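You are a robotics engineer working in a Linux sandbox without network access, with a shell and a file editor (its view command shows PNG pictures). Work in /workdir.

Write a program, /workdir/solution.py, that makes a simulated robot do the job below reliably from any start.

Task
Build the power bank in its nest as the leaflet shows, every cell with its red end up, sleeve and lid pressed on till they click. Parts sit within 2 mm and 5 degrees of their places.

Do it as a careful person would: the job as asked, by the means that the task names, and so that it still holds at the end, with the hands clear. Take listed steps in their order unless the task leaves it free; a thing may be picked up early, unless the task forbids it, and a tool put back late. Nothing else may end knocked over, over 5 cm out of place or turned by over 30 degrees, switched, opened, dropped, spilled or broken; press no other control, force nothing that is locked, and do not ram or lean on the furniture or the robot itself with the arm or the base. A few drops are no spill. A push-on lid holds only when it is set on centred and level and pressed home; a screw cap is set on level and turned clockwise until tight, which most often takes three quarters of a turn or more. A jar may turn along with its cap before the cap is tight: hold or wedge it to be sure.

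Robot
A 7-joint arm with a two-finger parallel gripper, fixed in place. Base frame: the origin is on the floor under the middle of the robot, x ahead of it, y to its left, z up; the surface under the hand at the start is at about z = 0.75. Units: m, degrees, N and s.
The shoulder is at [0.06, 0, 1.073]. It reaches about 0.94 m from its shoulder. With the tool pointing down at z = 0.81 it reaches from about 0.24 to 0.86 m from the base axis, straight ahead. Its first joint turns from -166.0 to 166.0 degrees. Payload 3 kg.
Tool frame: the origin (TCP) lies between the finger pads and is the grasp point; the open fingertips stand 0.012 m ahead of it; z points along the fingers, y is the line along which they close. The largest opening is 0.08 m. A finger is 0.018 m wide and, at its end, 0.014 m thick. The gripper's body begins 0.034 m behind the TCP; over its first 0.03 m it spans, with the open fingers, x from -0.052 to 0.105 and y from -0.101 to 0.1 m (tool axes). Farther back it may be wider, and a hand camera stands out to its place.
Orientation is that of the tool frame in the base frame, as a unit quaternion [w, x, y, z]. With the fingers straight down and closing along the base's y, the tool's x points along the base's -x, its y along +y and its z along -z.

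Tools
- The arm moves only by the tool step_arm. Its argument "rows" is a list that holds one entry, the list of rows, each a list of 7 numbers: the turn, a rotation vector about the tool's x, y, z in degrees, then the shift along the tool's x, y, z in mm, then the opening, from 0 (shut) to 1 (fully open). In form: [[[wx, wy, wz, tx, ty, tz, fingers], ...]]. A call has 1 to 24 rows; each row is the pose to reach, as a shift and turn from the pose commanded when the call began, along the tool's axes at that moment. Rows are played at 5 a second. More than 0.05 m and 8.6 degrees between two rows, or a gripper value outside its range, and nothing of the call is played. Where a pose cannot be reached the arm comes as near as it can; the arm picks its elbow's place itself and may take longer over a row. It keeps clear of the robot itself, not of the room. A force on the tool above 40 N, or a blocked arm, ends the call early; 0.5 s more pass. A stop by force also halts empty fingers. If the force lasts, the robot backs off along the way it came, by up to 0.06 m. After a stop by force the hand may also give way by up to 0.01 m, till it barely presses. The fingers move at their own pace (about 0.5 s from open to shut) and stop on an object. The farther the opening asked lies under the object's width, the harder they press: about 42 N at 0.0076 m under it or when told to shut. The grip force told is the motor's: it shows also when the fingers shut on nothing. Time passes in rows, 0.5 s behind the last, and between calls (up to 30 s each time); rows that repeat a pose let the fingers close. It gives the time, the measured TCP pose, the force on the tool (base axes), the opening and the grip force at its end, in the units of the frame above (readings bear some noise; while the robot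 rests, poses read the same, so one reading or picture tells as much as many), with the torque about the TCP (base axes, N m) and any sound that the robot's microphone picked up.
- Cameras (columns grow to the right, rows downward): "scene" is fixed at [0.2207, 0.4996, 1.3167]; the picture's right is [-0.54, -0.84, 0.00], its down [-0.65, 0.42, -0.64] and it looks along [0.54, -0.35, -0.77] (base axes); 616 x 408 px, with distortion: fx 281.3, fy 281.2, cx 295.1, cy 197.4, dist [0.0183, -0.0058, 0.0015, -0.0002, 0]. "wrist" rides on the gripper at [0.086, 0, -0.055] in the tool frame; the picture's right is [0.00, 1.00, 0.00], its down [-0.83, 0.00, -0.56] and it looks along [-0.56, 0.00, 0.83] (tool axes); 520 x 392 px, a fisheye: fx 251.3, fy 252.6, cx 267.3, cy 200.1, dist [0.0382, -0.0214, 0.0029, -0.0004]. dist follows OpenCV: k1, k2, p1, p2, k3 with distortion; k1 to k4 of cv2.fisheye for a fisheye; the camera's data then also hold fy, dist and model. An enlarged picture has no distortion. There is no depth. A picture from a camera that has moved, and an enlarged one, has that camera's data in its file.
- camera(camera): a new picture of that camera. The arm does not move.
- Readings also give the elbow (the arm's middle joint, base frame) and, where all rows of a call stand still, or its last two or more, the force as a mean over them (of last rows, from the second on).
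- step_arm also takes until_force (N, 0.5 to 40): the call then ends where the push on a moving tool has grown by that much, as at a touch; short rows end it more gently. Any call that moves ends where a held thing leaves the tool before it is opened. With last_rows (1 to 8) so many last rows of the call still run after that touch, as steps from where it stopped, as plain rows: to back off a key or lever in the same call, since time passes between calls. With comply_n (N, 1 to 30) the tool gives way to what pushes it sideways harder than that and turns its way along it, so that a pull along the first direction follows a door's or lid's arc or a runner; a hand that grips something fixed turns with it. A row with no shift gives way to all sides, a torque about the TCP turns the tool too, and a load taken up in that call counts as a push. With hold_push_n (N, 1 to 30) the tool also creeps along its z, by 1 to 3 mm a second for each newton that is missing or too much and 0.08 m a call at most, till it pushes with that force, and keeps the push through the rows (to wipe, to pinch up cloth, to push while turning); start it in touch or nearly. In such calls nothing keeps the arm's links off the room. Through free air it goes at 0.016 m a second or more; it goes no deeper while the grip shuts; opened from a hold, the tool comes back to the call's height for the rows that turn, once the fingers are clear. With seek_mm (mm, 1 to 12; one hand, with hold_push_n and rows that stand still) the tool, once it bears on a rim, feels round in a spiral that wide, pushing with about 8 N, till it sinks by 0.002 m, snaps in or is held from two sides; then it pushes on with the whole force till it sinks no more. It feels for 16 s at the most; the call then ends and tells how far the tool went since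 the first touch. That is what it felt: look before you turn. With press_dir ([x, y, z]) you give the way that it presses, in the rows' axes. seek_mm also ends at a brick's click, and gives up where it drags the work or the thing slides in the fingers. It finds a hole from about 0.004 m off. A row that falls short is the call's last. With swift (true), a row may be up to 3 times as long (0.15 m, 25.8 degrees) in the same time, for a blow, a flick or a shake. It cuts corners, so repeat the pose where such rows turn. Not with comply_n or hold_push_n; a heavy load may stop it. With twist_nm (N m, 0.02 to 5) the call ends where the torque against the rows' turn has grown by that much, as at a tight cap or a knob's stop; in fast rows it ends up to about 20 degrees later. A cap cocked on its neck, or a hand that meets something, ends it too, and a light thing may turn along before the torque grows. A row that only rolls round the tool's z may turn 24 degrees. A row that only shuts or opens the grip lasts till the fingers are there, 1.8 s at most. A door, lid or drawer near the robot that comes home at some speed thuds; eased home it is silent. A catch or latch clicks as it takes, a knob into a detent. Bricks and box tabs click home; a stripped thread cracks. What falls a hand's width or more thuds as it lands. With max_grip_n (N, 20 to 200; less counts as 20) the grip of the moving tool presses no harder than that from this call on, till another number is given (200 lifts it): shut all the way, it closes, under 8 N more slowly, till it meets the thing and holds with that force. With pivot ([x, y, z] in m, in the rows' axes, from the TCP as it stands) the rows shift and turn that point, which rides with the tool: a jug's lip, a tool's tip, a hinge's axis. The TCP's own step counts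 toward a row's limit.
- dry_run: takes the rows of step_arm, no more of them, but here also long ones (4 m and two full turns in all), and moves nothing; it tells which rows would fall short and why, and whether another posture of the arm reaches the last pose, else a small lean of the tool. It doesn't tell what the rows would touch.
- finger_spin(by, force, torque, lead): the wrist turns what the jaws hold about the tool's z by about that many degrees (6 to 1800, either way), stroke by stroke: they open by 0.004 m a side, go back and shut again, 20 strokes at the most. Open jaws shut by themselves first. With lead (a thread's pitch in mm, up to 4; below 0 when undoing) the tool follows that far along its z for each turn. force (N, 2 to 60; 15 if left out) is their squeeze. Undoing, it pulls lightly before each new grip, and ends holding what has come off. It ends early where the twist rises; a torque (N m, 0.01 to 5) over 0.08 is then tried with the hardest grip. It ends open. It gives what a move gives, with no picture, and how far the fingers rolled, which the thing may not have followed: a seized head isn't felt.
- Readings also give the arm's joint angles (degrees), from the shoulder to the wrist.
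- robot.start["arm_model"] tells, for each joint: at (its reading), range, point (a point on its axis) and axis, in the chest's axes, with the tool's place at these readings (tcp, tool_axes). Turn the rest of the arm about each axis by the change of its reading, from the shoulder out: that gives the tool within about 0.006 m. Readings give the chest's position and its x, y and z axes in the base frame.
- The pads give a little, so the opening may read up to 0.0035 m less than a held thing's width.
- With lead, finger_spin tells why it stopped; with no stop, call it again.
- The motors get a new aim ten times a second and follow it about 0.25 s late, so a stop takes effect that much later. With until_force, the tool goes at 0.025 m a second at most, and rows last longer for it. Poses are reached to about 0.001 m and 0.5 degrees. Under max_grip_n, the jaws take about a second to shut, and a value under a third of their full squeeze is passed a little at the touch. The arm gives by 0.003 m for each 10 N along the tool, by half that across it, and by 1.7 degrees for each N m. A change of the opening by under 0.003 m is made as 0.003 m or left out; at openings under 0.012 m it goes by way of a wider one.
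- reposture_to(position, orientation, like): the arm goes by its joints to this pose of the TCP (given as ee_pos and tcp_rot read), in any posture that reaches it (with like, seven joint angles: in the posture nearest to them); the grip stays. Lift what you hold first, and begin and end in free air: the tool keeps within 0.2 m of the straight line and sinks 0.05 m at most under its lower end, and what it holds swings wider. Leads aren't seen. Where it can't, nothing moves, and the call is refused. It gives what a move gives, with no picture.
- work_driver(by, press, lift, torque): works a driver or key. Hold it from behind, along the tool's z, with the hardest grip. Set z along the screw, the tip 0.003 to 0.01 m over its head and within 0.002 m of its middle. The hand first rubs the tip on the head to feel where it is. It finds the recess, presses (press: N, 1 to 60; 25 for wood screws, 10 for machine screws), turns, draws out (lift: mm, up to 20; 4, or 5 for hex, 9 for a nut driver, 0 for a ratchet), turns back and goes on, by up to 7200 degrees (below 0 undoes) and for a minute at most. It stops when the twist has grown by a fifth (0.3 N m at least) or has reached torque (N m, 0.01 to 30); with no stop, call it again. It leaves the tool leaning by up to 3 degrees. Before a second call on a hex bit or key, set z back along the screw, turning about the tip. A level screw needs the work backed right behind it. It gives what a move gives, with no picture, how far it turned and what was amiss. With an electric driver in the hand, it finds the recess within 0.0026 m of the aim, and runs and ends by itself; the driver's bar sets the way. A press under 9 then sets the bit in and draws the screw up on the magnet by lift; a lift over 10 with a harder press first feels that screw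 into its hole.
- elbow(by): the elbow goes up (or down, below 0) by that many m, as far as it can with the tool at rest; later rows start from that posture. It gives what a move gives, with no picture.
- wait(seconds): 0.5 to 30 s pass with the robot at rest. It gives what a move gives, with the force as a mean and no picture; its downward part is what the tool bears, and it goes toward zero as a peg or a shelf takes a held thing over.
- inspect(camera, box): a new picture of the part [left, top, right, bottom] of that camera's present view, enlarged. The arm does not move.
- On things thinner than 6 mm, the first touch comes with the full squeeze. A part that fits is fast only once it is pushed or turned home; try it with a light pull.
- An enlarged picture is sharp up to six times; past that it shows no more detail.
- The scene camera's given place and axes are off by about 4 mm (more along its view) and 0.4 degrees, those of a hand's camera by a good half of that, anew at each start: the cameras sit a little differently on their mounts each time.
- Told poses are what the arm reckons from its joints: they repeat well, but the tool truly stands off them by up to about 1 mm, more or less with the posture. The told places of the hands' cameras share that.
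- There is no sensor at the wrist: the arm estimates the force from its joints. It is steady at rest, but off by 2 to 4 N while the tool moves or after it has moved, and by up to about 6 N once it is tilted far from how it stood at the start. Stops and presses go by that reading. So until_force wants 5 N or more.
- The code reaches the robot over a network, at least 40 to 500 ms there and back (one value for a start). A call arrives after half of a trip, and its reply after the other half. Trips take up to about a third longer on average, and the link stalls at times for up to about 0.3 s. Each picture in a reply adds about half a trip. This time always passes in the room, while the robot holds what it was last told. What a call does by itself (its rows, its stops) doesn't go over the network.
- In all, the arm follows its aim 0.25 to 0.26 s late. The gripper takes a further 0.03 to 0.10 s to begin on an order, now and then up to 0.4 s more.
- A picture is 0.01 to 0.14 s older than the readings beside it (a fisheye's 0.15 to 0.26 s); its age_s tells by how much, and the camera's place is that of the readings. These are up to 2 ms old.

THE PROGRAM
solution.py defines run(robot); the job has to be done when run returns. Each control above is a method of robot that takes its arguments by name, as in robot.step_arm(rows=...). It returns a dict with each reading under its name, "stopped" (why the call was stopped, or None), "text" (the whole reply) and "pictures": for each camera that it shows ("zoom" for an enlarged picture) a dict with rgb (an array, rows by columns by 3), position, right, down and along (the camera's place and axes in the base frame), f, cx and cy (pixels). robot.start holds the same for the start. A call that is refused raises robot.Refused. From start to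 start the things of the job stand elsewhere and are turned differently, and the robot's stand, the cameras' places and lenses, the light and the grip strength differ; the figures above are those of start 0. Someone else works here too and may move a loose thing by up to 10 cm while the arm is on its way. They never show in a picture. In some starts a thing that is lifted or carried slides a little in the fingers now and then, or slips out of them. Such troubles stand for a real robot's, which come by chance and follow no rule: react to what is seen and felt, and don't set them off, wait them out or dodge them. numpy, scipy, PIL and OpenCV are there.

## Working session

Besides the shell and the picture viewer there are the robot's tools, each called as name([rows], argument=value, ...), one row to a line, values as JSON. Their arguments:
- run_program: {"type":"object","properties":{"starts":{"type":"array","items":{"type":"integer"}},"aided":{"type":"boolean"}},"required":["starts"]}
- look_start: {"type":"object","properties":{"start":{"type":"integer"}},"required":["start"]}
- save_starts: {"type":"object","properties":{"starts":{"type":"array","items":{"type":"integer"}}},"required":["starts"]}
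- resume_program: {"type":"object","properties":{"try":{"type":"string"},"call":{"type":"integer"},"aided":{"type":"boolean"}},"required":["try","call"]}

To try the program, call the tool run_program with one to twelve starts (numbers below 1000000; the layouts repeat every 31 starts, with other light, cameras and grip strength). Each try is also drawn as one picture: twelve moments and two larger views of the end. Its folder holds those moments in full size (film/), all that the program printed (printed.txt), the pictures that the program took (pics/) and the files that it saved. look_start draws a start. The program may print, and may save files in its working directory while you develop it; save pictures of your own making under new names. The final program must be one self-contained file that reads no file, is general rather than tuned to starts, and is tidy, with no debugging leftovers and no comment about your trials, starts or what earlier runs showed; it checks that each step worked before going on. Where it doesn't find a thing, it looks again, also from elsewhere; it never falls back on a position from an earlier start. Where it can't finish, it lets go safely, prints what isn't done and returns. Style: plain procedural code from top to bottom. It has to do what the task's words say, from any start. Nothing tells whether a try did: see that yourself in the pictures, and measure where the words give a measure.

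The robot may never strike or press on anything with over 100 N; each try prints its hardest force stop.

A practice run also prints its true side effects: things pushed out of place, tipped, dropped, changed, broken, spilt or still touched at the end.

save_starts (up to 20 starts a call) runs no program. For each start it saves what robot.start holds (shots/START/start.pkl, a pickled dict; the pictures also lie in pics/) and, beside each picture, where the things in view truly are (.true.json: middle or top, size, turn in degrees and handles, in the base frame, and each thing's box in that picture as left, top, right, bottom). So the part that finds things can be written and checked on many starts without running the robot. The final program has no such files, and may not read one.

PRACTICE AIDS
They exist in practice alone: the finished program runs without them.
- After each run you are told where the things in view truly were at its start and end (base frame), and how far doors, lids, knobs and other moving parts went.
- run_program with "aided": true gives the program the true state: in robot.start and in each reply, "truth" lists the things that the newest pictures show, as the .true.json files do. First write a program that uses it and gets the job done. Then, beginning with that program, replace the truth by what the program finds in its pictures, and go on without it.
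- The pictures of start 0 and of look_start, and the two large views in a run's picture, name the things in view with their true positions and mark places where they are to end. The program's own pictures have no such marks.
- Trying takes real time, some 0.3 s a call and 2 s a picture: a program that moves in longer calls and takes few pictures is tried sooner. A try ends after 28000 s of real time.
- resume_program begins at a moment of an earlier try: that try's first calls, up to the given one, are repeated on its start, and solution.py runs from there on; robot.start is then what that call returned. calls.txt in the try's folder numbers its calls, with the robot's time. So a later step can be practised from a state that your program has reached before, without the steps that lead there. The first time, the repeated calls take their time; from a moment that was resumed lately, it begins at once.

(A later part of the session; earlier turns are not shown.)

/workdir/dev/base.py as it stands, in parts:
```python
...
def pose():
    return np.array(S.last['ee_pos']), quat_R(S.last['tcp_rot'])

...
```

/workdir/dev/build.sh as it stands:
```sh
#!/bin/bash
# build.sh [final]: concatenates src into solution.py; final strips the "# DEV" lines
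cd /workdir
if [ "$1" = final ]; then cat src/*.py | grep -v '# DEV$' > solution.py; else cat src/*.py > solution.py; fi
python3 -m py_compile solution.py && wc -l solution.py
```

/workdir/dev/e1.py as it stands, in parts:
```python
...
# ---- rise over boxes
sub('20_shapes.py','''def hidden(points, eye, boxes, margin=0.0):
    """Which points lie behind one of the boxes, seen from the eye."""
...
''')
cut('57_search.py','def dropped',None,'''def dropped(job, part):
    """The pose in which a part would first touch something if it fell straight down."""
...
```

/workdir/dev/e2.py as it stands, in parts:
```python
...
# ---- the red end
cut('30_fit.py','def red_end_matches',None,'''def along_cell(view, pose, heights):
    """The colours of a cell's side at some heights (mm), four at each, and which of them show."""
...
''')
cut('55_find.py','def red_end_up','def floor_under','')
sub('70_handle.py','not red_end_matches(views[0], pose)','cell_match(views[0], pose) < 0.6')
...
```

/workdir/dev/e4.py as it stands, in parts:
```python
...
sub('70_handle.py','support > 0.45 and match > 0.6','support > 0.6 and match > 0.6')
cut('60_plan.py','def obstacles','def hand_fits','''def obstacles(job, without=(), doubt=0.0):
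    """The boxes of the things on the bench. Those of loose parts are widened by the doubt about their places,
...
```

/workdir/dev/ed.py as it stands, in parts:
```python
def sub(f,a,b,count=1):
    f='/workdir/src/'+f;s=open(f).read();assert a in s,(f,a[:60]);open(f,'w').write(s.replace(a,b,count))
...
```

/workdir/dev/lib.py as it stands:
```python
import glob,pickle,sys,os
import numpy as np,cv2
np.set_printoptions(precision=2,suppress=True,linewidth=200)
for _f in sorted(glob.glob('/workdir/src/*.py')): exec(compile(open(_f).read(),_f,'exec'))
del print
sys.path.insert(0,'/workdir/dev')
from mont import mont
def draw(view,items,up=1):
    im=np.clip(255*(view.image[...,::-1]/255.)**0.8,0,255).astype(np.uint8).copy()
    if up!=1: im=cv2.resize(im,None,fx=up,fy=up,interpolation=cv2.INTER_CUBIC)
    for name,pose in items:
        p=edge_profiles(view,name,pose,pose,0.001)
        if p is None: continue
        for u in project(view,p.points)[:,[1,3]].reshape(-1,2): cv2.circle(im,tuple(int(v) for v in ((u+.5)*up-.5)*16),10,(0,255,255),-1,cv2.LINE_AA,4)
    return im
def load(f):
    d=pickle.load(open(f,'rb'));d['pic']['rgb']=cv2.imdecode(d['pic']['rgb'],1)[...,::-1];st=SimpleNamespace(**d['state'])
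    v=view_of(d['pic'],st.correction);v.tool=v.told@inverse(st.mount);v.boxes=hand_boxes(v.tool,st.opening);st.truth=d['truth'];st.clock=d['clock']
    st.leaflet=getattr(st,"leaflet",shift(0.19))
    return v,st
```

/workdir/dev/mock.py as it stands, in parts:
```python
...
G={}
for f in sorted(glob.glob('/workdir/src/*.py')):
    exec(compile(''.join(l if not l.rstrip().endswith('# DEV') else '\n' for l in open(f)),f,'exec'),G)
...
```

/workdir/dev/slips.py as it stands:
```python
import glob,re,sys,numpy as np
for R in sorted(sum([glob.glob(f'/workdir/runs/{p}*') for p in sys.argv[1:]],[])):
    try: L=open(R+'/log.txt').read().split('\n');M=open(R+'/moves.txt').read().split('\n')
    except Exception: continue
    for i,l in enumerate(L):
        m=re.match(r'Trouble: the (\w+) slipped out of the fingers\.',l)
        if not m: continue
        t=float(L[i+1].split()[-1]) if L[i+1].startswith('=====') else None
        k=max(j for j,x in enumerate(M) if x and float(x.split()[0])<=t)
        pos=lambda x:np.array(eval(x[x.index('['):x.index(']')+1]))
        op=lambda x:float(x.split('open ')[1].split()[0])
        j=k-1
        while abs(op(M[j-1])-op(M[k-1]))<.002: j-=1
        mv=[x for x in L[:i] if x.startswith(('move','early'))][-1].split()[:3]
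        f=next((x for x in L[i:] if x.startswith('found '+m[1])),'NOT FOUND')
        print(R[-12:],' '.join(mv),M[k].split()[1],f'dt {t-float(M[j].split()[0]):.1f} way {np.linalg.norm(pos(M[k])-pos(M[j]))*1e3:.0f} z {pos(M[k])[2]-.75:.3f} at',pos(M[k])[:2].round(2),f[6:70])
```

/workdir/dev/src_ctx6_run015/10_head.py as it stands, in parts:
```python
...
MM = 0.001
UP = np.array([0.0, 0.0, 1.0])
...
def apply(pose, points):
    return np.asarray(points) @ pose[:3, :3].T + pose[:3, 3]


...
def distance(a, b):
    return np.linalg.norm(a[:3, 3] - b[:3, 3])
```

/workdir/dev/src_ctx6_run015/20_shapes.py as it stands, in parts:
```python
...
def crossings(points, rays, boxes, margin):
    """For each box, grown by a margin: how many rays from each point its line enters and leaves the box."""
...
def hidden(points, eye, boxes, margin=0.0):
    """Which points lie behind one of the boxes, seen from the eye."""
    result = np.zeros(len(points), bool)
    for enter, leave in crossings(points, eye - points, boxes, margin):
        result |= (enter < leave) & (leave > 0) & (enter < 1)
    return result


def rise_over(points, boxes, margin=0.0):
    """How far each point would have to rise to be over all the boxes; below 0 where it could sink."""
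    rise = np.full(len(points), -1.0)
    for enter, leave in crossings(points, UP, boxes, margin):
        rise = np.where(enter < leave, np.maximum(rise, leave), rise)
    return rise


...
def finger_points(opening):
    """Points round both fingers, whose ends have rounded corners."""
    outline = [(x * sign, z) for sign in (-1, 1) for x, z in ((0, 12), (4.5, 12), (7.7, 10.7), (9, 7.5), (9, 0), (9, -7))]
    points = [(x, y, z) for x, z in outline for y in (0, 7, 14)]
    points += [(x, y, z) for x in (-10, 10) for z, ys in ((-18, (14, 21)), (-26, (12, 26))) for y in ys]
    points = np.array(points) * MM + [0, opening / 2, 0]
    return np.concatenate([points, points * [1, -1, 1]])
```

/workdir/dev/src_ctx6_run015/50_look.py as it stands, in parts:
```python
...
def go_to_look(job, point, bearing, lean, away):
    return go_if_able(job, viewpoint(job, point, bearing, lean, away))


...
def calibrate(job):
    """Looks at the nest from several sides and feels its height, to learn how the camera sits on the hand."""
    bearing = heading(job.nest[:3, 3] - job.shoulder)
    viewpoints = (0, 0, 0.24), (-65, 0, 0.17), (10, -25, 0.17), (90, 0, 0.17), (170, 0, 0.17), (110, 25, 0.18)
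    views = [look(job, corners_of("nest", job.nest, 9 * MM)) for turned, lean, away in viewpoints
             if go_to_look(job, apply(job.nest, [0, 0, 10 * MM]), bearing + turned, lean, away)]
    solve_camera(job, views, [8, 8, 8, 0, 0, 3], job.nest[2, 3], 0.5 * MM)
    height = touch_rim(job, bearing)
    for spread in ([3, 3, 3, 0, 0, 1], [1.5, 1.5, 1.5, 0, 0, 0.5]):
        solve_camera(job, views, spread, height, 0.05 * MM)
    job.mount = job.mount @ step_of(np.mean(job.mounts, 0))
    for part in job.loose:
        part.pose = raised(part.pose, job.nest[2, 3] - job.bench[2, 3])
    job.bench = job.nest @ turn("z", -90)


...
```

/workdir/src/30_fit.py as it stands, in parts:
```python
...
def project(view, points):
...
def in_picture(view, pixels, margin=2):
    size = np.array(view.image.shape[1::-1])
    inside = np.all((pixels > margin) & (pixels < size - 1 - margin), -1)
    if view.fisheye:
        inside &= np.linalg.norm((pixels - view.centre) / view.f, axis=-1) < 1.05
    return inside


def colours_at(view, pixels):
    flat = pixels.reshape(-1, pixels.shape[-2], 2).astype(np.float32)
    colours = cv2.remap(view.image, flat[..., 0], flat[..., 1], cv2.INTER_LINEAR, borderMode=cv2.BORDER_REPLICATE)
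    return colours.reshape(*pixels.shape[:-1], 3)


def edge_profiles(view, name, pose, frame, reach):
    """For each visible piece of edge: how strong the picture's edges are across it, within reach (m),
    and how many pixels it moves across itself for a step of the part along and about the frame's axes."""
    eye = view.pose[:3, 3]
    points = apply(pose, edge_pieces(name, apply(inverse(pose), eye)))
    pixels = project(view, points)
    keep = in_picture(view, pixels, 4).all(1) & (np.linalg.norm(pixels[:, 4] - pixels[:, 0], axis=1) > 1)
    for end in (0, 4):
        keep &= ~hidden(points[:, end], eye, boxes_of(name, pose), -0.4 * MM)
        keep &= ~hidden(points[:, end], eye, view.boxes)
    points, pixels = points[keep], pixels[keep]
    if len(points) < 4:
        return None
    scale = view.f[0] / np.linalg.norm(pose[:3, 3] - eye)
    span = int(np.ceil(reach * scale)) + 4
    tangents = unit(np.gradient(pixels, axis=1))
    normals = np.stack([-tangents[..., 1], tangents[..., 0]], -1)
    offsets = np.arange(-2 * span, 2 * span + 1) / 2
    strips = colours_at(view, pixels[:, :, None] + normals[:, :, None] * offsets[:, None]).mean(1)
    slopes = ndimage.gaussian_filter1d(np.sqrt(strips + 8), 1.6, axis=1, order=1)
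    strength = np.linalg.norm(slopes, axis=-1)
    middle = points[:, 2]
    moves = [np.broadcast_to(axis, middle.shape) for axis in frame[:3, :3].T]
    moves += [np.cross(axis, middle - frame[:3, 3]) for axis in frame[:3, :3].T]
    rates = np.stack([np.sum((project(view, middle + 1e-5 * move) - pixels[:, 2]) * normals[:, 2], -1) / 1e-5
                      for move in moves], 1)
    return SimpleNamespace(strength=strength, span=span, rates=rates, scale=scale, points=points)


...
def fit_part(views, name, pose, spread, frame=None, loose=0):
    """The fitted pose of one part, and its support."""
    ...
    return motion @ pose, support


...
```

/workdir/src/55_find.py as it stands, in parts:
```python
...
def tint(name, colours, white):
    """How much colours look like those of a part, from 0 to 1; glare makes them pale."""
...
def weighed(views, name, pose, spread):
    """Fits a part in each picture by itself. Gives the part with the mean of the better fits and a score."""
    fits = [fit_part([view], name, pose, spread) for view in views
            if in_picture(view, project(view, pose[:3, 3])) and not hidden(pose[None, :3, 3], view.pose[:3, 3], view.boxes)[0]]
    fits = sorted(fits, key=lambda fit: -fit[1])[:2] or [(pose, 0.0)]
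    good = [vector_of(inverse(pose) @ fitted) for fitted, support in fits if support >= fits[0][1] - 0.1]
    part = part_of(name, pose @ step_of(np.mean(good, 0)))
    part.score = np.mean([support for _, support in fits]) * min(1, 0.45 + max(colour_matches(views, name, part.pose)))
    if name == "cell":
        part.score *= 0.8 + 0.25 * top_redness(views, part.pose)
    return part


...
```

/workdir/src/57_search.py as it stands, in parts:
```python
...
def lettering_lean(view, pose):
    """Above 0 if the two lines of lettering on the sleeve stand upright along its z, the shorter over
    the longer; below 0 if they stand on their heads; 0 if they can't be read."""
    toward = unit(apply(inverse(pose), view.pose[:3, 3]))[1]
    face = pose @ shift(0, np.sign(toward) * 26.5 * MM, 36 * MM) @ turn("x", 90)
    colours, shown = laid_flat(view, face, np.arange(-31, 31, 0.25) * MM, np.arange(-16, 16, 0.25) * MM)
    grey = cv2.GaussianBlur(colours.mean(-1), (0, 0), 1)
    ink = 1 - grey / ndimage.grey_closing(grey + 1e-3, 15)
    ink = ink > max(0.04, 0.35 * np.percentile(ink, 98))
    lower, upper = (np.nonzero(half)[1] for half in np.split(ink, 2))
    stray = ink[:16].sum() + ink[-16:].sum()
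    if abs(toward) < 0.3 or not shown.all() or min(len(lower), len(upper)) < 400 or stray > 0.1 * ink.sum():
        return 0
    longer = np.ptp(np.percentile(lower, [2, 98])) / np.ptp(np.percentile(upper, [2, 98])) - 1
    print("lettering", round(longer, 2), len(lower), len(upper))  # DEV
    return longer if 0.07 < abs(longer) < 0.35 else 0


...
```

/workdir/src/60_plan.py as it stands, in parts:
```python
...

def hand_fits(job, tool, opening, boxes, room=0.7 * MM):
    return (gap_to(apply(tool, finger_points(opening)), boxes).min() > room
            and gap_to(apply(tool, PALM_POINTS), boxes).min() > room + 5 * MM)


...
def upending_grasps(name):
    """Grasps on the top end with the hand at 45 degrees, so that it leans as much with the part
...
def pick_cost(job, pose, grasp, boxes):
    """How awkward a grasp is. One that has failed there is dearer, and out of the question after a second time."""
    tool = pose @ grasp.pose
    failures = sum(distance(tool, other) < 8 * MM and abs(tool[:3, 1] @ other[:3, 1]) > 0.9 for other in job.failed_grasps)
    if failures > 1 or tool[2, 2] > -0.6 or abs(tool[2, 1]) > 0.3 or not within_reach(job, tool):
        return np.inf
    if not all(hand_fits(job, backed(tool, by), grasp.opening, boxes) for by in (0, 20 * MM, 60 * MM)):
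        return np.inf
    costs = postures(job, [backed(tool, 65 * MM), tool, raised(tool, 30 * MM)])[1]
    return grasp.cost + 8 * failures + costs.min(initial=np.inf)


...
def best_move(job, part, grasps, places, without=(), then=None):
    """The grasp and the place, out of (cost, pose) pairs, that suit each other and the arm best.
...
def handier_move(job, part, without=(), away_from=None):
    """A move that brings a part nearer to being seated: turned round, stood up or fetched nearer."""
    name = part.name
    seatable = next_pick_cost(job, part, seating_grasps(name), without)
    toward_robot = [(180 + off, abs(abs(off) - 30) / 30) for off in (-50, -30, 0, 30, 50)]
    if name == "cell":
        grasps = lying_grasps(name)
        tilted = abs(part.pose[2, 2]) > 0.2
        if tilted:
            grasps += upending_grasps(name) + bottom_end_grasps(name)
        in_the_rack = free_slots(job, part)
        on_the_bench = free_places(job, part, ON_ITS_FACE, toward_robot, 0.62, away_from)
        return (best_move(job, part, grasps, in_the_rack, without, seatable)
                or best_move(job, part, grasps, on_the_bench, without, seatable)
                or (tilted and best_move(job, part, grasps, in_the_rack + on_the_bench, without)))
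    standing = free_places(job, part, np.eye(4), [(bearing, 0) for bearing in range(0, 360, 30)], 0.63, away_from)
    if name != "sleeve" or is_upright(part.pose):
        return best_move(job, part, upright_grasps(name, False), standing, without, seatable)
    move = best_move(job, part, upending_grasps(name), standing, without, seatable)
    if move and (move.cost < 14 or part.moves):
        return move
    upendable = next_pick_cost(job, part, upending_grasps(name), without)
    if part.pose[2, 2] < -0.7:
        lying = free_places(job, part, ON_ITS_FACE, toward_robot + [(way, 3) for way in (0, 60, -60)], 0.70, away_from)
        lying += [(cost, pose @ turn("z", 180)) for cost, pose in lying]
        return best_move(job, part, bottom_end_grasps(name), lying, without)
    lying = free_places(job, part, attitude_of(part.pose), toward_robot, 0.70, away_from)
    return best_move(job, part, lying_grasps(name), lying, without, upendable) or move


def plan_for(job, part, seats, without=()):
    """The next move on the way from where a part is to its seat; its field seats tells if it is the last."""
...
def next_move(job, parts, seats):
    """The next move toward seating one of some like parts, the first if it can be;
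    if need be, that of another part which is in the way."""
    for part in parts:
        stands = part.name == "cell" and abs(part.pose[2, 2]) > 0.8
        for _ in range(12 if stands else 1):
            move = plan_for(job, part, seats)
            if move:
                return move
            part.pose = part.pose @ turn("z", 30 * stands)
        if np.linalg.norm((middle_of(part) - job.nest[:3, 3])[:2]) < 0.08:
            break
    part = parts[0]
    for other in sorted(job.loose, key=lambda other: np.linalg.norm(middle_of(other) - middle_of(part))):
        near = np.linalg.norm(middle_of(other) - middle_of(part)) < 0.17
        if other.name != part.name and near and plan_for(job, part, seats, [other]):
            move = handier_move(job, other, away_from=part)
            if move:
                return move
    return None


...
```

```bash
cd /workdir/dev; cat > /tmp/e.py <<'EOF'
from ed import *
import re,glob
for f in glob.glob('/workdir/src/*.py'):
    s=open(f).read(); s=s.replace('hand_fits(job, ','hand_fits('); open(f,'w').write(s)
sub('20_shapes.py','''    outline = [(x * sign, z) for sign in (-1, 1) for x, z in ((0, 12), (4.5, 12), (7.7, 10.7), (9, 7.5), (9, 0), (9, -7))]
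    points = [(x, y, z) for x, z in outline for y in (0, 7, 14)]
''','''    outline = (0, 12), (4.5, 12), (7.7, 10.7), (9, 7.5), (9, 0), (9, -7)
    points = [(x * sign, y, z) for sign in (-1, 1) for x, z in outline for y in (0, 7, 14)]
''')
sub('55_find.py','''    fits = [fit_part([view], name, pose, spread) for view in views
            if in_picture(view, project(view, pose[:3, 3])) and not hidden(pose[None, :3, 3], view.pose[:3, 3], view.boxes)[0]]
''','''    fits = [fit_part([view], name, pose, spread) for view in views if shows(view, pose[None, :3, 3])[0]]
''')
sub('30_fit.py','''def colours_at(view, pixels):''','''def shows(view, points):
    """Which points lie in the picture with nothing in front of them."""
    return in_picture(view, project(view, points)) & ~hidden(points, view.pose[:3, 3], view.boxes)


def colours_at(view, pixels):''')
sub('30_fit.py','''    pixels = project(view, points)
    return colours_at(view, pixels) + 6, in_picture(view, pixels) & ~hidden(points, view.pose[:3, 3], view.boxes)
''','''    return colours_at(view, project(view, points)) + 6, shows(view, points)
''')
sub('55_find.py','''        pixels = project(view, points)
        shown = in_picture(view, pixels) & ~hidden(points, view.pose[:3, 3], view.boxes)
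        if shown.mean() > 0.25:
            matches.append(tint(name, colours_at(view, pixels)[shown], view.white).mean())
''','''        shown = shows(view, points)
        if shown.mean() > 0.25:
            matches.append(tint(name, colours_at(view, project(view, points))[shown], view.white).mean())
''')
sub('60_plan.py','''    failures = sum(distance(tool, other) < 8 * MM and abs(tool[:3, 1] @ other[:3, 1]) > 0.9 for other in job.failed_grasps)
''','''    failures = sum(distance(tool, other) < 8 * MM and abs(tool[:3, 1] @ other[:3, 1]) > 0.9
                   for other in job.failed_grasps)
''')
sub('50_look.py','''for turned, lean, away in viewpoints
             if go_to_look(job, apply(job.nest, [0, 0, 10 * MM]), bearing + turned, lean, away)]''','''for side, lean, away in viewpoints
             if go_to_look(job, apply(job.nest, [0, 0, 10 * MM]), bearing + side, lean, away)]''')
sub('20_shapes.py','''    for enter, leave in crossings(points, eye - points, boxes, margin):
        result |= (enter < leave) & (leave > 0) & (enter < 1)
''','''    for near, far in crossings(points, eye - points, boxes, margin):
        result |= (near < far) & (far > 0) & (near < 1)
''')
sub('20_shapes.py','''    for enter, leave in crossings(points, UP, boxes, margin):
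        rise = np.where(enter < leave, np.maximum(rise, leave), rise)
''','''    for low, high in crossings(points, UP, boxes, margin):
        rise = np.where(low < high, np.maximum(rise, high), rise)
''')
sub('30_fit.py','''np.sum((project(view, middle + 1e-5 * move) - pixels[:, 2]) * normals[:, 2], -1) / 1e-5
                      for move in moves], 1)''','''np.sum((project(view, middle + 1e-5 * way) - pixels[:, 2]) * normals[:, 2], -1) / 1e-5
                      for way in ways], 1)''')
sub('30_fit.py','    moves = [np.broadcast_to','    ways = [np.broadcast_to')
sub('30_fit.py','    moves += [np.cross','    ways += [np.cross')
sub('57_search.py','''    lower, upper = (np.nonzero(half)[1] for half in np.split(ink, 2))''','''    under, over = (np.nonzero(half)[1] for half in np.split(ink, 2))''')
sub('57_search.py','min(len(lower), len(upper))','min(len(under), len(over))')
sub('57_search.py','np.ptp(np.percentile(lower, [2, 98])) / np.ptp(np.percentile(upper, [2, 98]))','np.ptp(np.percentile(under, [2, 98])) / np.ptp(np.percentile(over, [2, 98]))')
sub('57_search.py','len(lower), len(upper))  # DEV','len(under), len(over))  # DEV')
sub('60_plan.py','''    move = best_move(job, part, upending_grasps(name), standing, without, seatable)
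    if move and (move.cost < 14 or part.moves):
        return move
''','''    upending = best_move(job, part, upending_grasps(name), standing, without, seatable)
    if upending and (upending.cost < 14 or part.moves):
        return upending
''')
sub('60_plan.py','without, upendable) or move','without, upendable) or upending')
sub('60_plan.py','''            move = plan_for(job, part, seats)
            if move:
                return move
''','''            plan = plan_for(job, part, seats)
            if plan:
                return plan
''')
sub('60_plan.py','''            move = handier_move(job, other, away_from=part)
            if move:
                return move
''','''            plan = handier_move(job, other, away_from=part)
            if plan:
                return plan
''')
EOF
PYTHONPATH=. python /tmp/e.py; cd ..; dev/build.sh final; python dev/lint.py | grep -v -E "shadow .* (x|y|i|at|body)$"; cd dev; (timeout 550 python mock.py 0 7 13 28 > m1.txt 2>&1 &  timeout 550 python mock.py 3 25 10 19 > m2.txt 2>&1; wait); cat m1.txt m2.txt
```

```text
2093 solution.py
unused param /walls length
unused param /walls width
unused param /walls thickness
unused param /walls low
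unused param /walls high
unused param /boxes_of pose
unused param /hand_boxes tool
unused param /box_points spacing
unused local /finger_points outline
unused local /edge_profiles middle
unused param /profiles_of motion
unused param /profiles_of frame
unused param /profiles_of reach
unused local /profiles_of part
unused local /profiles_of others
unused local /along_cell angles
unused local /postures bearing
unused param /corners_of margin
unused local /corners_of signs
unused local /rectangles_in edges_across
unused param /weighed spread
unused param /survey views
unused local /poses_by_colour middle
unused local /obstacles wider
unused param /turned frame
unused param /loose_boxes without
unused param /in_the_way without
unused param /built name
unused local /seat_choices seat
unused globals []
0 111s pla>12^4 spa~6 spa>0^7 cel cel>0^5 cel cel>6^9 cel cel>12^9 cel~2 cel>12^9 cel cel>12^9 cel cel>11^9 cap~2>0^9 boa~4>0^10 sle sle sle>0^11 lid>1^11
7 89s pla>12^4 spa>0^3 cel cel>0^8 cel cel>1^9 cel cel>12^9 cel cel>12^9 cel cel>12^9 cel>12^9 cap>0^9 boa~4>0^10 sle sle sle>0^11 lid>1^11
13 87s pla>12^4 spa>0^3 cel cel>0^7 cel cel>6^9 cel cel>12^9 cel cel>12^9 cel cel>12^9 cel>12^9 cap~4>0^9 boa>0^10 sle sle sle>0^11 lid>1^11
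28 61s pla>12^4 spa~4 spa>0^4 cel cel>0^5 cel cel>12^9 cel cel>6^9 cel cel>12^9 cel cel>6^9 cel>12^9 cap>0^9 boa>0^10 sle>0^11 lid>1^11
3 92s boa~2 pla>12^4 spa~7 spa>0^3 cel cel>0^5 cel cel>6^9 cel cel>12^9 cel~2 cel>12^9 cel cel>12^9 cel>11^9 cap>0^9 boa>0^10 sle sle>0^11 lid>1^11
25 74s pla>12^4 spa~6 spa>0^3 cel cel>0^5 cel cel>12^10 cel cel>12^9 cel cel>12^9 cel cel>12^9 cel cel>12^9 cap~4>0^9 1view boa>0^10 sle sle sle>0^11 lid>1^11
10 93s cap~4 pla>12^4 spa~7 spa~2>0^3 cel cel>0^5 cel cel>6^9 cel cel>12^9 cel~2 cel>12^9 cel cel>12^9 cel>11^9 cap>0^9 boa~1>0^10 sle sle>0^11 lid>1^11
19 79s boa~4 pla>12^4 spa~1>0^3 cel cel>0^5 cel cel>11^9 cel cel>12^9 cel cel>11^9 cel cel>12^9 cel cel>11^9 cap>0^9 boa>0^10 sle sle>0^11 lid>0^11
```

```bash
cd /workdir; dev/build.sh; grep -n "^STRESS" solution.py; cp -r src dev/src_ctx7_run016
```

```text
2173 solution.py
103:STRESS = 0  # DEV
```

run_program(starts=[212,213,214,215,216,217,218,219,220,221,222,223])

```text
start 212: the program ran to its end; ended at 1367 s after 726 calls; force stops 0; side effects: none; picture: runs/016_start212/film.png
truly, at the start (base frame, m): contact plate middle [0.59, 0.4, 0.762], turned -90.0 degrees; cell spacer middle [0.738, 0.371, 0.76], turned -118.0 degrees; battery cell middle [0.475, 0.445, 0.763], turned -90.0 degrees; battery cell middle [0.475, 0.411, 0.763], turned -90.0 degrees; battery cell middle [0.475, 0.377, 0.763], turned -90.0 degrees; battery cell middle [0.475, 0.343, 0.763], turned -90.0 degrees; battery cell middle [0.475, 0.309, 0.763], turned -90.0 degrees; battery cell middle [0.475, 0.275, 0.763], turned -90.0 degrees; contact cap middle [0.762, 0.238, 0.756], turned 25.0 degrees; socket board middle [0.524, 0.088, 0.758], turned -83.0 degrees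; metal sleeve middle [0.499, 0.186, 0.776], turned 17.0 degrees; power bank lid middle [0.717, 0.097, 0.755], turned -165.0 degrees; power bank foot middle [0.615, 0.235, 0.762], turned -90.0 degrees
truly, at the end (base frame, m): socket board middle [0.616, 0.236, 0.836], turned -90.0 degrees; metal sleeve middle [0.615, 0.235, 0.804], turned -90.0 degrees; power bank lid middle [0.615, 0.235, 0.84], turned 90.0 degrees; power bank foot middle [0.615, 0.235, 0.762], turned -90.0 degrees; leaflet middle [0.94, 0.229, 0.883], turned -90.0 degrees
Done: the power bank is built.

start 213: the program ran to its end; ended at 1364 s after 830 calls; force stops 0; side effects: none; picture: runs/016_start213/film.png
truly, at the start (base frame, m): contact plate middle [0.64, 0.35, 0.762], turned -90.0 degrees; cell spacer middle [0.569, 0.5, 0.76], turned -112.0 degrees; battery cell middle [0.525, 0.396, 0.763], turned -90.0 degrees; battery cell middle [0.525, 0.361, 0.763], turned -90.0 degrees; battery cell middle [0.525, 0.327, 0.763], turned -90.0 degrees; battery cell middle [0.525, 0.294, 0.763], turned -90.0 degrees; battery cell middle [0.525, 0.259, 0.763], turned -90.0 degrees; battery cell middle [0.525, 0.226, 0.763], turned -90.0 degrees; contact cap middle [0.793, 0.107, 0.756], turned -34.0 degrees; socket board middle [0.691, 0.077, 0.758], turned -12.0 degrees; metal sleeve middle [0.572, 0.087, 0.776], turned 113.0 degrees; power bank lid middle [0.789, -0.006, 0.755], turned -14.0 degrees
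truly, at the end (base frame, m): socket board middle [0.666, 0.186, 0.836], turned -90.0 degrees; metal sleeve middle [0.665, 0.186, 0.804], turned -90.0 degrees; power bank lid middle [0.665, 0.186, 0.84], turned -90.0 degrees; power bank foot middle [0.665, 0.186, 0.762], turned -90.0 degrees; leaflet middle [0.961, 0.173, 0.883], turned -91.0 degrees
Trouble: the cell slipped out of the fingers.
TROUBLE (nudge) cell
Done: the power bank is built.

start 214: the program ran to its end; ended at 1827 s after 1024 calls; force stops 0; side effects: none; picture: runs/016_start214/film.png
truly, at the start (base frame, m): contact plate middle [0.69, 0.4, 0.762], turned -90.0 degrees; cell spacer middle [0.757, 0.499, 0.76], turned -2.0 degrees; battery cell middle [0.575, 0.445, 0.763], turned -90.0 degrees; battery cell middle [0.575, 0.411, 0.763], turned -90.0 degrees; battery cell middle [0.575, 0.377, 0.763], turned -90.0 degrees; battery cell middle [0.575, 0.343, 0.763], turned -90.0 degrees; battery cell middle [0.575, 0.309, 0.763], turned -90.0 degrees; battery cell middle [0.575, 0.275, 0.763], turned -90.0 degrees; contact cap middle [0.661, 0.036, 0.756], turned -150.0 degrees; socket board middle [0.536, 0.207, 0.758], turned -52.0 degrees; metal sleeve middle [0.785, 0.136, 0.786], turned 177.0 degrees; power bank lid middle [0.551, 0.113, 0.755], turned -61.0 degrees
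truly, at the end (base frame, m): socket board middle [0.716, 0.236, 0.836], turned -90.0 degrees; metal sleeve middle [0.715, 0.235, 0.804], turned 90.0 degrees; power bank lid middle [0.715, 0.235, 0.84], turned -90.0 degrees; power bank foot middle [0.715, 0.235, 0.762], turned -90.0 degrees; leaflet middle [0.977, 0.253, 0.883], turned -83.0 degrees
Trouble: the cell slipped out of the fingers.
Trouble: the cell slipped out of the fingers.
Trouble: the cell slipped out of the fingers.
Trouble: the cell slipped out of the fingers.
Trouble: the cell slipped out of the fingers.
Trouble: the cell slipped out of the fingers.
Trouble: the cap slipped out of the fingers.
Done: the power bank is built.

start 215: the program ran to its end; ended at 1538 s after 883 calls; force stops 0; side effects: none; picture: runs/016_start215/film.png
truly, at the start (base frame, m): contact plate middle [0.69, 0.4, 0.762], turned -90.0 degrees; cell spacer middle [0.549, 0.54, 0.76], turned 135.0 degrees; battery cell middle [0.575, 0.445, 0.763], turned -90.0 degrees; battery cell middle [0.575, 0.411, 0.763], turned -90.0 degrees; battery cell middle [0.575, 0.377, 0.763], turned -90.0 degrees; battery cell middle [0.575, 0.343, 0.763], turned -90.0 degrees; battery cell middle [0.575, 0.309, 0.763], turned -90.0 degrees; battery cell middle [0.575, 0.275, 0.763], turned -90.0 degrees; contact cap middle [0.554, 0.041, 0.756], turned -176.0 degrees; socket board middle [0.806, 0.176, 0.758], turned -60.0 degrees; metal sleeve middle [0.631, 0.141, 0.776], turned -172.0 degrees; power bank lid middle [0.715, 0.039, 0.755], turned -138.0 degrees; charger box middle [0.56, -0.193, 0.786], turned -87.0 degrees; charger box middle [0.622, -0.193, 0.786], turned -83.0 degrees; charger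 box middle [0.684, -0.193, 0.786], turned -86.0 degrees; charger box middle [0.746, -0.193, 0.786], turned -93.0 degrees
truly, at the end (base frame, m): socket board middle [0.715, 0.236, 0.836], turned -90.0 degrees; metal sleeve middle [0.715, 0.235, 0.804], turned 90.0 degrees; power bank lid middle [0.715, 0.235, 0.84], turned -90.0 degrees; power bank foot middle [0.715, 0.235, 0.762], turned -90.0 degrees; leaflet middle [1.009, 0.251, 0.883], turned -93.0 degrees
TROUBLE (nudge) cell
TROUBLE (nudge) cell
Trouble: the cell slipped out of the fingers.
Trouble: the cell slipped out of the fingers.
Trouble: the sleeve is not where it was.
Done: the power bank is built.

start 216: the program ran to its end; ended at 2127 s after 1003 calls; force stops 0; side effects: none; picture: runs/016_start216/film.png
truly, at the start (base frame, m): contact plate middle [0.69, 0.45, 0.762], turned -90.0 degrees; cell spacer middle [0.828, 0.415, 0.76], turned 24.0 degrees; battery cell middle [0.575, 0.495, 0.763], turned -90.0 degrees; battery cell middle [0.575, 0.461, 0.763], turned -90.0 degrees; battery cell middle [0.575, 0.427, 0.763], turned -90.0 degrees; battery cell middle [0.575, 0.393, 0.763], turned -90.0 degrees; battery cell middle [0.575, 0.359, 0.763], turned -90.0 degrees; battery cell middle [0.575, 0.325, 0.763], turned -90.0 degrees; contact cap middle [0.83, 0.183, 0.756], turned 162.0 degrees; socket board middle [0.769, 0.089, 0.758], turned 48.0 degrees; metal sleeve middle [0.662, 0.164, 0.776], turned 175.0 degrees; power bank lid middle [0.571, 0.012, 0.755], turned 143.0 degrees; charger box middle [0.56, -0.143, 0.786], turned -87.0 degrees
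truly, at the end (base frame, m): socket board middle [0.715, 0.286, 0.836], turned -90.0 degrees; metal sleeve middle [0.715, 0.285, 0.804], turned -90.0 degrees; power bank lid middle [0.715, 0.285, 0.84], turned -90.0 degrees; power bank foot middle [0.715, 0.285, 0.762], turned -90.0 degrees; leaflet middle [1.031, 0.29, 0.883], turned -100.0 degrees
Trouble: the cell slipped out of the fingers.
Trouble: the cap is not where it was.
Done: the power bank is built.

start 217: the program ran to its end; ended at 1388 s after 825 calls; force stops 0; side effects: none; picture: runs/016_start217/film.png
truly, at the start (base frame, m): contact plate middle [0.64, 0.5, 0.762], turned -90.0 degrees; cell spacer middle [0.754, 0.505, 0.76], turned -39.0 degrees; battery cell middle [0.525, 0.545, 0.763], turned -90.0 degrees; battery cell middle [0.525, 0.511, 0.763], turned -90.0 degrees; battery cell middle [0.525, 0.477, 0.763], turned -90.0 degrees; battery cell middle [0.525, 0.443, 0.763], turned -90.0 degrees; battery cell middle [0.525, 0.409, 0.763], turned -90.0 degrees; battery cell middle [0.525, 0.375, 0.763], turned -90.0 degrees; contact cap middle [0.733, 0.162, 0.756], turned -122.0 degrees; socket board middle [0.791, 0.378, 0.758], turned 73.0 degrees; metal sleeve middle [0.61, 0.188, 0.776], turned 119.0 degrees; power bank lid middle [0.5, 0.136, 0.755], turned 1.0 degrees
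truly, at the end (base frame, m): socket board middle [0.666, 0.335, 0.836], turned 90.0 degrees; metal sleeve middle [0.665, 0.335, 0.804], turned -90.0 degrees; power bank lid middle [0.665, 0.335, 0.84], turned -90.0 degrees; power bank foot middle [0.665, 0.335, 0.762], turned -90.0 degrees; leaflet middle [0.956, 0.307, 0.883], turned -89.0 degrees
Trouble: the board is not where it was.
Done: the power bank is built.

start 218: the program ran to its end; ended at 1335 s after 783 calls; force stops 0; side effects: none; picture: runs/016_start218/film.png
truly, at the start (base frame, m): contact plate middle [0.69, 0.45, 0.762], turned -90.0 degrees; cell spacer middle [0.841, 0.19, 0.76], turned 8.0 degrees; battery cell middle [0.575, 0.496, 0.763], turned -90.0 degrees; battery cell middle [0.575, 0.461, 0.763], turned -90.0 degrees; battery cell middle [0.575, 0.427, 0.763], turned -90.0 degrees; battery cell middle [0.575, 0.394, 0.763], turned -90.0 degrees; battery cell middle [0.575, 0.359, 0.763], turned -90.0 degrees; battery cell middle [0.575, 0.326, 0.763], turned -90.0 degrees; contact cap middle [0.714, 0.123, 0.756], turned -93.0 degrees; socket board middle [0.813, 0.396, 0.758], turned 168.0 degrees; metal sleeve middle [0.599, 0.201, 0.776], turned 45.0 degrees; power bank lid middle [0.658, 0.025, 0.755], turned -83.0 degrees; power bank foot middle [0.715, 0.285, 0.762], turned -90.0 degrees
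truly, at the end (base frame, m): socket board middle [0.716, 0.286, 0.836], turned 90.0 degrees; metal sleeve middle [0.715, 0.286, 0.804], turned 90.0 degrees; power bank lid middle [0.715, 0.286, 0.84], turned -90.0 degrees; power bank foot middle [0.715, 0.286, 0.762], turned -90.0 degrees; leaflet middle [1.025, 0.318, 0.883], turned -95.0 degrees
Done: the power bank is built.

start 219: the program ran to its end; ended at 1588 s after 817 calls; force stops 0; side effects: none; picture: runs/016_start219/film.png
truly, at the start (base frame, m): contact plate middle [0.685, 0.351, 0.762], turned -90.0 degrees; cell spacer middle [0.794, 0.328, 0.76], turned -163.0 degrees; battery cell middle [0.575, 0.396, 0.763], turned -90.0 degrees; battery cell middle [0.575, 0.361, 0.763], turned -90.0 degrees; battery cell middle [0.575, 0.327, 0.763], turned -90.0 degrees; battery cell middle [0.575, 0.294, 0.763], turned -90.0 degrees; battery cell middle [0.575, 0.259, 0.763], turned -90.0 degrees; battery cell middle [0.575, 0.226, 0.763], turned -90.0 degrees; contact cap middle [0.819, 0.196, 0.756], turned 103.0 degrees; socket board middle [0.702, 0.057, 0.758], turned 133.0 degrees; metal sleeve middle [0.829, 0.054, 0.776], turned 47.0 degrees; power bank lid middle [0.548, 0.075, 0.755], turned 28.0 degrees
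truly, at the end (base frame, m): socket board middle [0.716, 0.186, 0.836], turned -90.0 degrees; metal sleeve middle [0.715, 0.186, 0.804], turned -90.0 degrees; power bank lid middle [0.715, 0.186, 0.84], turned 90.0 degrees; power bank foot middle [0.715, 0.186, 0.762], turned -90.0 degrees; leaflet middle [1.008, 0.165, 0.883], turned -88.0 degrees
Trouble: the cell is not where it was.
Done: the power bank is built.

start 220: the program ran to its end; ended at 1414 s after 799 calls; force stops 0; side effects: none; picture: runs/016_start220/film.png
truly, at the start (base frame, m): contact plate middle [0.636, 0.501, 0.762], turned -88.0 degrees; cell spacer middle [0.752, 0.522, 0.76], turned 95.0 degrees; battery cell middle [0.525, 0.546, 0.763], turned -90.0 degrees; battery cell middle [0.525, 0.511, 0.763], turned -90.0 degrees; battery cell middle [0.525, 0.477, 0.763], turned -90.0 degrees; battery cell middle [0.525, 0.444, 0.763], turned -90.0 degrees; battery cell middle [0.525, 0.409, 0.763], turned -90.0 degrees; battery cell middle [0.525, 0.376, 0.763], turned -90.0 degrees; contact cap middle [0.79, 0.205, 0.756], turned -1.0 degrees; socket board middle [0.619, 0.24, 0.758], turned -126.0 degrees; metal sleeve middle [0.649, 0.142, 0.776], turned 33.0 degrees; power bank lid middle [0.527, 0.157, 0.755], turned -133.0 degrees; power bank foot middle [0.665, 0.335, 0.762], turned -90.0 degrees
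truly, at the end (base frame, m): socket board middle [0.666, 0.336, 0.836], turned -90.0 degrees; metal sleeve middle [0.665, 0.336, 0.804], turned -90.0 degrees; power bank lid middle [0.665, 0.336, 0.84], turned -90.0 degrees; power bank foot middle [0.665, 0.336, 0.762], turned -90.0 degrees; leaflet middle [0.983, 0.302, 0.883], turned -88.0 degrees
TROUBLE (nudge) cell
Done: the power bank is built.

start 221: the program ran to its end; ended at 1427 s after 759 calls; force stops 0; side effects: none; picture: runs/016_start221/film.png
truly, at the start (base frame, m): contact plate middle [0.69, 0.35, 0.762], turned -90.0 degrees; cell spacer middle [0.85, 0.177, 0.76], turned -63.0 degrees; battery cell middle [0.575, 0.395, 0.763], turned -90.0 degrees; battery cell middle [0.575, 0.361, 0.763], turned -90.0 degrees; battery cell middle [0.575, 0.327, 0.763], turned -90.0 degrees; battery cell middle [0.575, 0.293, 0.763], turned -90.0 degrees; battery cell middle [0.575, 0.259, 0.763], turned -90.0 degrees; battery cell middle [0.575, 0.225, 0.763], turned -90.0 degrees; contact cap middle [0.832, 0.043, 0.756], turned -54.0 degrees; socket board middle [0.852, -0.058, 0.758], turned -140.0 degrees; metal sleeve middle [0.716, 0.036, 0.776], turned -139.0 degrees; power bank lid middle [0.6, 0.015, 0.755], turned 151.0 degrees
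truly, at the end (base frame, m): socket board middle [0.716, 0.185, 0.836], turned 90.0 degrees; metal sleeve middle [0.715, 0.185, 0.804], turned -90.0 degrees; power bank lid middle [0.715, 0.185, 0.84], turned -90.0 degrees; power bank foot middle [0.715, 0.185, 0.762], turned -90.0 degrees; leaflet middle [1.035, 0.202, 0.883], turned -97.0 degrees
Done: the power bank is built.

start 222: the program ran to its end; ended at 1536 s after 818 calls; force stops 0; side effects: none; picture: runs/016_start222/film.png
truly, at the start (base frame, m): contact plate middle [0.74, 0.4, 0.762], turned -90.0 degrees; cell spacer middle [0.598, 0.536, 0.76], turned 14.0 degrees; battery cell middle [0.625, 0.445, 0.763], turned -90.0 degrees; battery cell middle [0.625, 0.411, 0.763], turned -90.0 degrees; battery cell middle [0.625, 0.377, 0.763], turned -90.0 degrees; battery cell middle [0.625, 0.343, 0.763], turned -90.0 degrees; battery cell middle [0.625, 0.309, 0.763], turned -90.0 degrees; battery cell middle [0.625, 0.275, 0.763], turned -90.0 degrees; contact cap middle [0.885, 0.325, 0.756], turned 99.0 degrees; socket board middle [0.593, 0.215, 0.758], turned 38.0 degrees; metal sleeve middle [0.701, 0.024, 0.776], turned -22.0 degrees; power bank lid middle [0.884, 0.223, 0.755], turned 149.0 degrees
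truly, at the end (base frame, m): socket board middle [0.766, 0.236, 0.836], turned 90.0 degrees; metal sleeve middle [0.765, 0.235, 0.804], turned -90.0 degrees; power bank lid middle [0.765, 0.235, 0.84], turned 90.0 degrees; power bank foot middle [0.765, 0.235, 0.762], turned -90.0 degrees; leaflet middle [1.073, 0.246, 0.883], turned -87.0 degrees
Trouble: the plate slipped out of the fingers.
TROUBLE (nudge) plate
Done: the power bank is built.

start 223: the program ran to its end; ended at 1220 s after 748 calls; force stops 0; side effects: none; picture: runs/016_start223/film.png
truly, at the start (base frame, m): contact plate middle [0.59, 0.5, 0.762], turned -90.0 degrees; cell spacer middle [0.714, 0.361, 0.76], turned 76.0 degrees; battery cell middle [0.475, 0.546, 0.763], turned -90.0 degrees; battery cell middle [0.475, 0.511, 0.763], turned -90.0 degrees; battery cell middle [0.475, 0.477, 0.763], turned -90.0 degrees; battery cell middle [0.475, 0.444, 0.763], turned -90.0 degrees; battery cell middle [0.475, 0.409, 0.763], turned -90.0 degrees; battery cell middle [0.475, 0.376, 0.763], turned -90.0 degrees; contact cap middle [0.687, 0.074, 0.756], turned -164.0 degrees; socket board middle [0.511, 0.124, 0.758], turned -35.0 degrees; metal sleeve middle [0.462, 0.258, 0.776], turned -177.0 degrees; power bank lid middle [0.675, 0.175, 0.755], turned 92.0 degrees; power bank foot middle [0.615, 0.335, 0.762], turned -90.0 degrees
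truly, at the end (base frame, m): socket board middle [0.616, 0.336, 0.836], turned -90.0 degrees; metal sleeve middle [0.615, 0.336, 0.804], turned -90.0 degrees; power bank lid middle [0.615, 0.336, 0.84], turned 90.0 degrees; power bank foot middle [0.615, 0.336, 0.762], turned -90.0 degrees; leaflet middle [0.937, 0.314, 0.883], turned -94.0 degrees
TROUBLE (nudge) cell
Done: the power bank is built.
```

```bash
cd /workdir; cat dev/cellsup.py; python dev/slips.py 016; for s in runs/016_*; do echo $s $(grep -c SOUND $s/log.txt) $(grep SOUND $s/log.txt | sed 's/SOUND//' | tr '\n' ' ' | cut -c1-260) gone:$(grep -c '^gone' $s/log.txt); done
```

```text
# cellsup.py RUN -> pics/a.png: for each start the last picture before the cap step
from lib import *
ims=[]
for R in sorted(glob.glob(f'/workdir/runs/{sys.argv[1]}_*')):
    L=open(R+'/log.txt').read().split('\n');n=None
    for l in L:
        if l.startswith('  view'): n=int(l.split()[1])
        if l.startswith('===== cap'): break
    v,st=load(f'{R}/v{n:03d}.pkl');im=draw(v,[]);cv2.putText(im,R[-3:],(5,25),0,.9,(0,255,0),2);ims.append(im)
mont(ims,'/workdir/pics/a.png',4,390)
016_start213 move cell True carry dt 5.8 way 90 z 0.080 at [0.54 0.23] cell [0.55  0.143 0.759] [-0.988  0.154 -0.012]
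016_start214 move cell False move dt 1.5 way 30 z 0.049 at [0.58 0.41] cell [0.576 0.41  0.763] [-1.     0.003  0.004]
016_start214 move cell True carry dt 6.0 way 91 z 0.054 at [0.59 0.36] cell [0.648 0.376 0.759] [-0.467  0.884  0.003]
016_start214 move cell True carry dt 8.3 way 134 z 0.073 at [0.63 0.31] cell [0.658 0.308 0.76 ] [ 0.155  0.988 -0.002]
016_start214 move cell True carry dt 9.4 way 140 z 0.087 at [0.64 0.27] cell [0.648 0.268 0.759] [-0.384  0.923  0.012]
016_start214 move cell False carry dt 4.6 way 58 z 0.037 at [0.58 0.28] cell [0.615 0.269 0.763] [-0.795  0.592  0.133]
016_start214 move cell True move dt 1.7 way 30 z 0.049 at [0.53 0.38] cell [0.561 0.376 0.763] [-1.    -0.007  0.002]
016_start214 move cap True carry dt 4.5 way 80 z 0.042 at [0.68 0.11] cap [0.676 0.097 0.755] [ 0.001 -0.002  1.   ]
016_start215 move cell True carry dt 4.9 way 71 z 0.039 at [0.58 0.37] cell [0.608 0.355 0.763] [-0.904  0.422  0.067]
016_start215 move cell False carry dt 12.8 way 77 z 0.050 at [0.56 0.38] cell [0.56  0.378 0.763] [-1.     0.006 -0.002]
016_start216 move cell True carry dt 5.3 way 56 z 0.053 at [0.57 0.32] cell [0.482 0.084 0.759] [-0.912  0.411  0.005]
016_start222 move plate True carry dt 6.7 way 168 z 0.043 at [0.76 0.24] plate [0.765 0.242 0.765] [-0.    -0.142  0.99 ]
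runs/016_start212 2 1274.2 {'heard': 'snap'} 1362.6 {'heard': 'snap'} gone:0
runs/016_start213 2 1280.7 {'heard': 'snap'} 1359.8 {'heard': 'snap'} gone:0
runs/016_start214 2 1743.2 {'heard': 'snap'} 1822.2 {'heard': 'snap'} gone:1
runs/016_start215 2 1440.1 {'heard': 'snap'} 1533.7 {'heard': 'snap'} gone:0
runs/016_start216 2 2025.6 {'heard': 'snap'} 2121.9 {'heard': 'snap'} gone:0
runs/016_start217 2 1301.5 {'heard': 'snap'} 1382.5 {'heard': 'snap'} gone:0
runs/016_start218 2 1249.8 {'heard': 'snap'} 1330.8 {'heard': 'snap'} gone:0
runs/016_start219 2 1493.7 {'heard': 'snap'} 1582.6 {'heard': 'snap'} gone:0
runs/016_start220 2 1326.2 {'heard': 'snap'} 1409.1 {'heard': 'snap'} gone:0
runs/016_start221 2 1331.7 {'heard': 'snap'} 1422.4 {'heard': 'snap'} gone:0
runs/016_start222 2 1444.4 {'heard': 'snap'} 1531.4 {'heard': 'snap'} gone:0
runs/016_start223 2 1141.7 {'heard': 'snap'} 1215.1 {'heard': 'snap'} gone:0
```

```bash
cd /workdir/dev; python cellsup.py 016 2>&1 | tail -15; ls -la ../pics/*.png | tail -5
```

```text
-rw-r--r-- 1 agent agent 2045468 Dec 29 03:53 ../pics/a.png
-rw-r--r-- 1 agent agent 1522651 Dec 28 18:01 ../pics/b.png
-rw-r--r-- 1 agent agent 1432203 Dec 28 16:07 ../pics/c.png
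```

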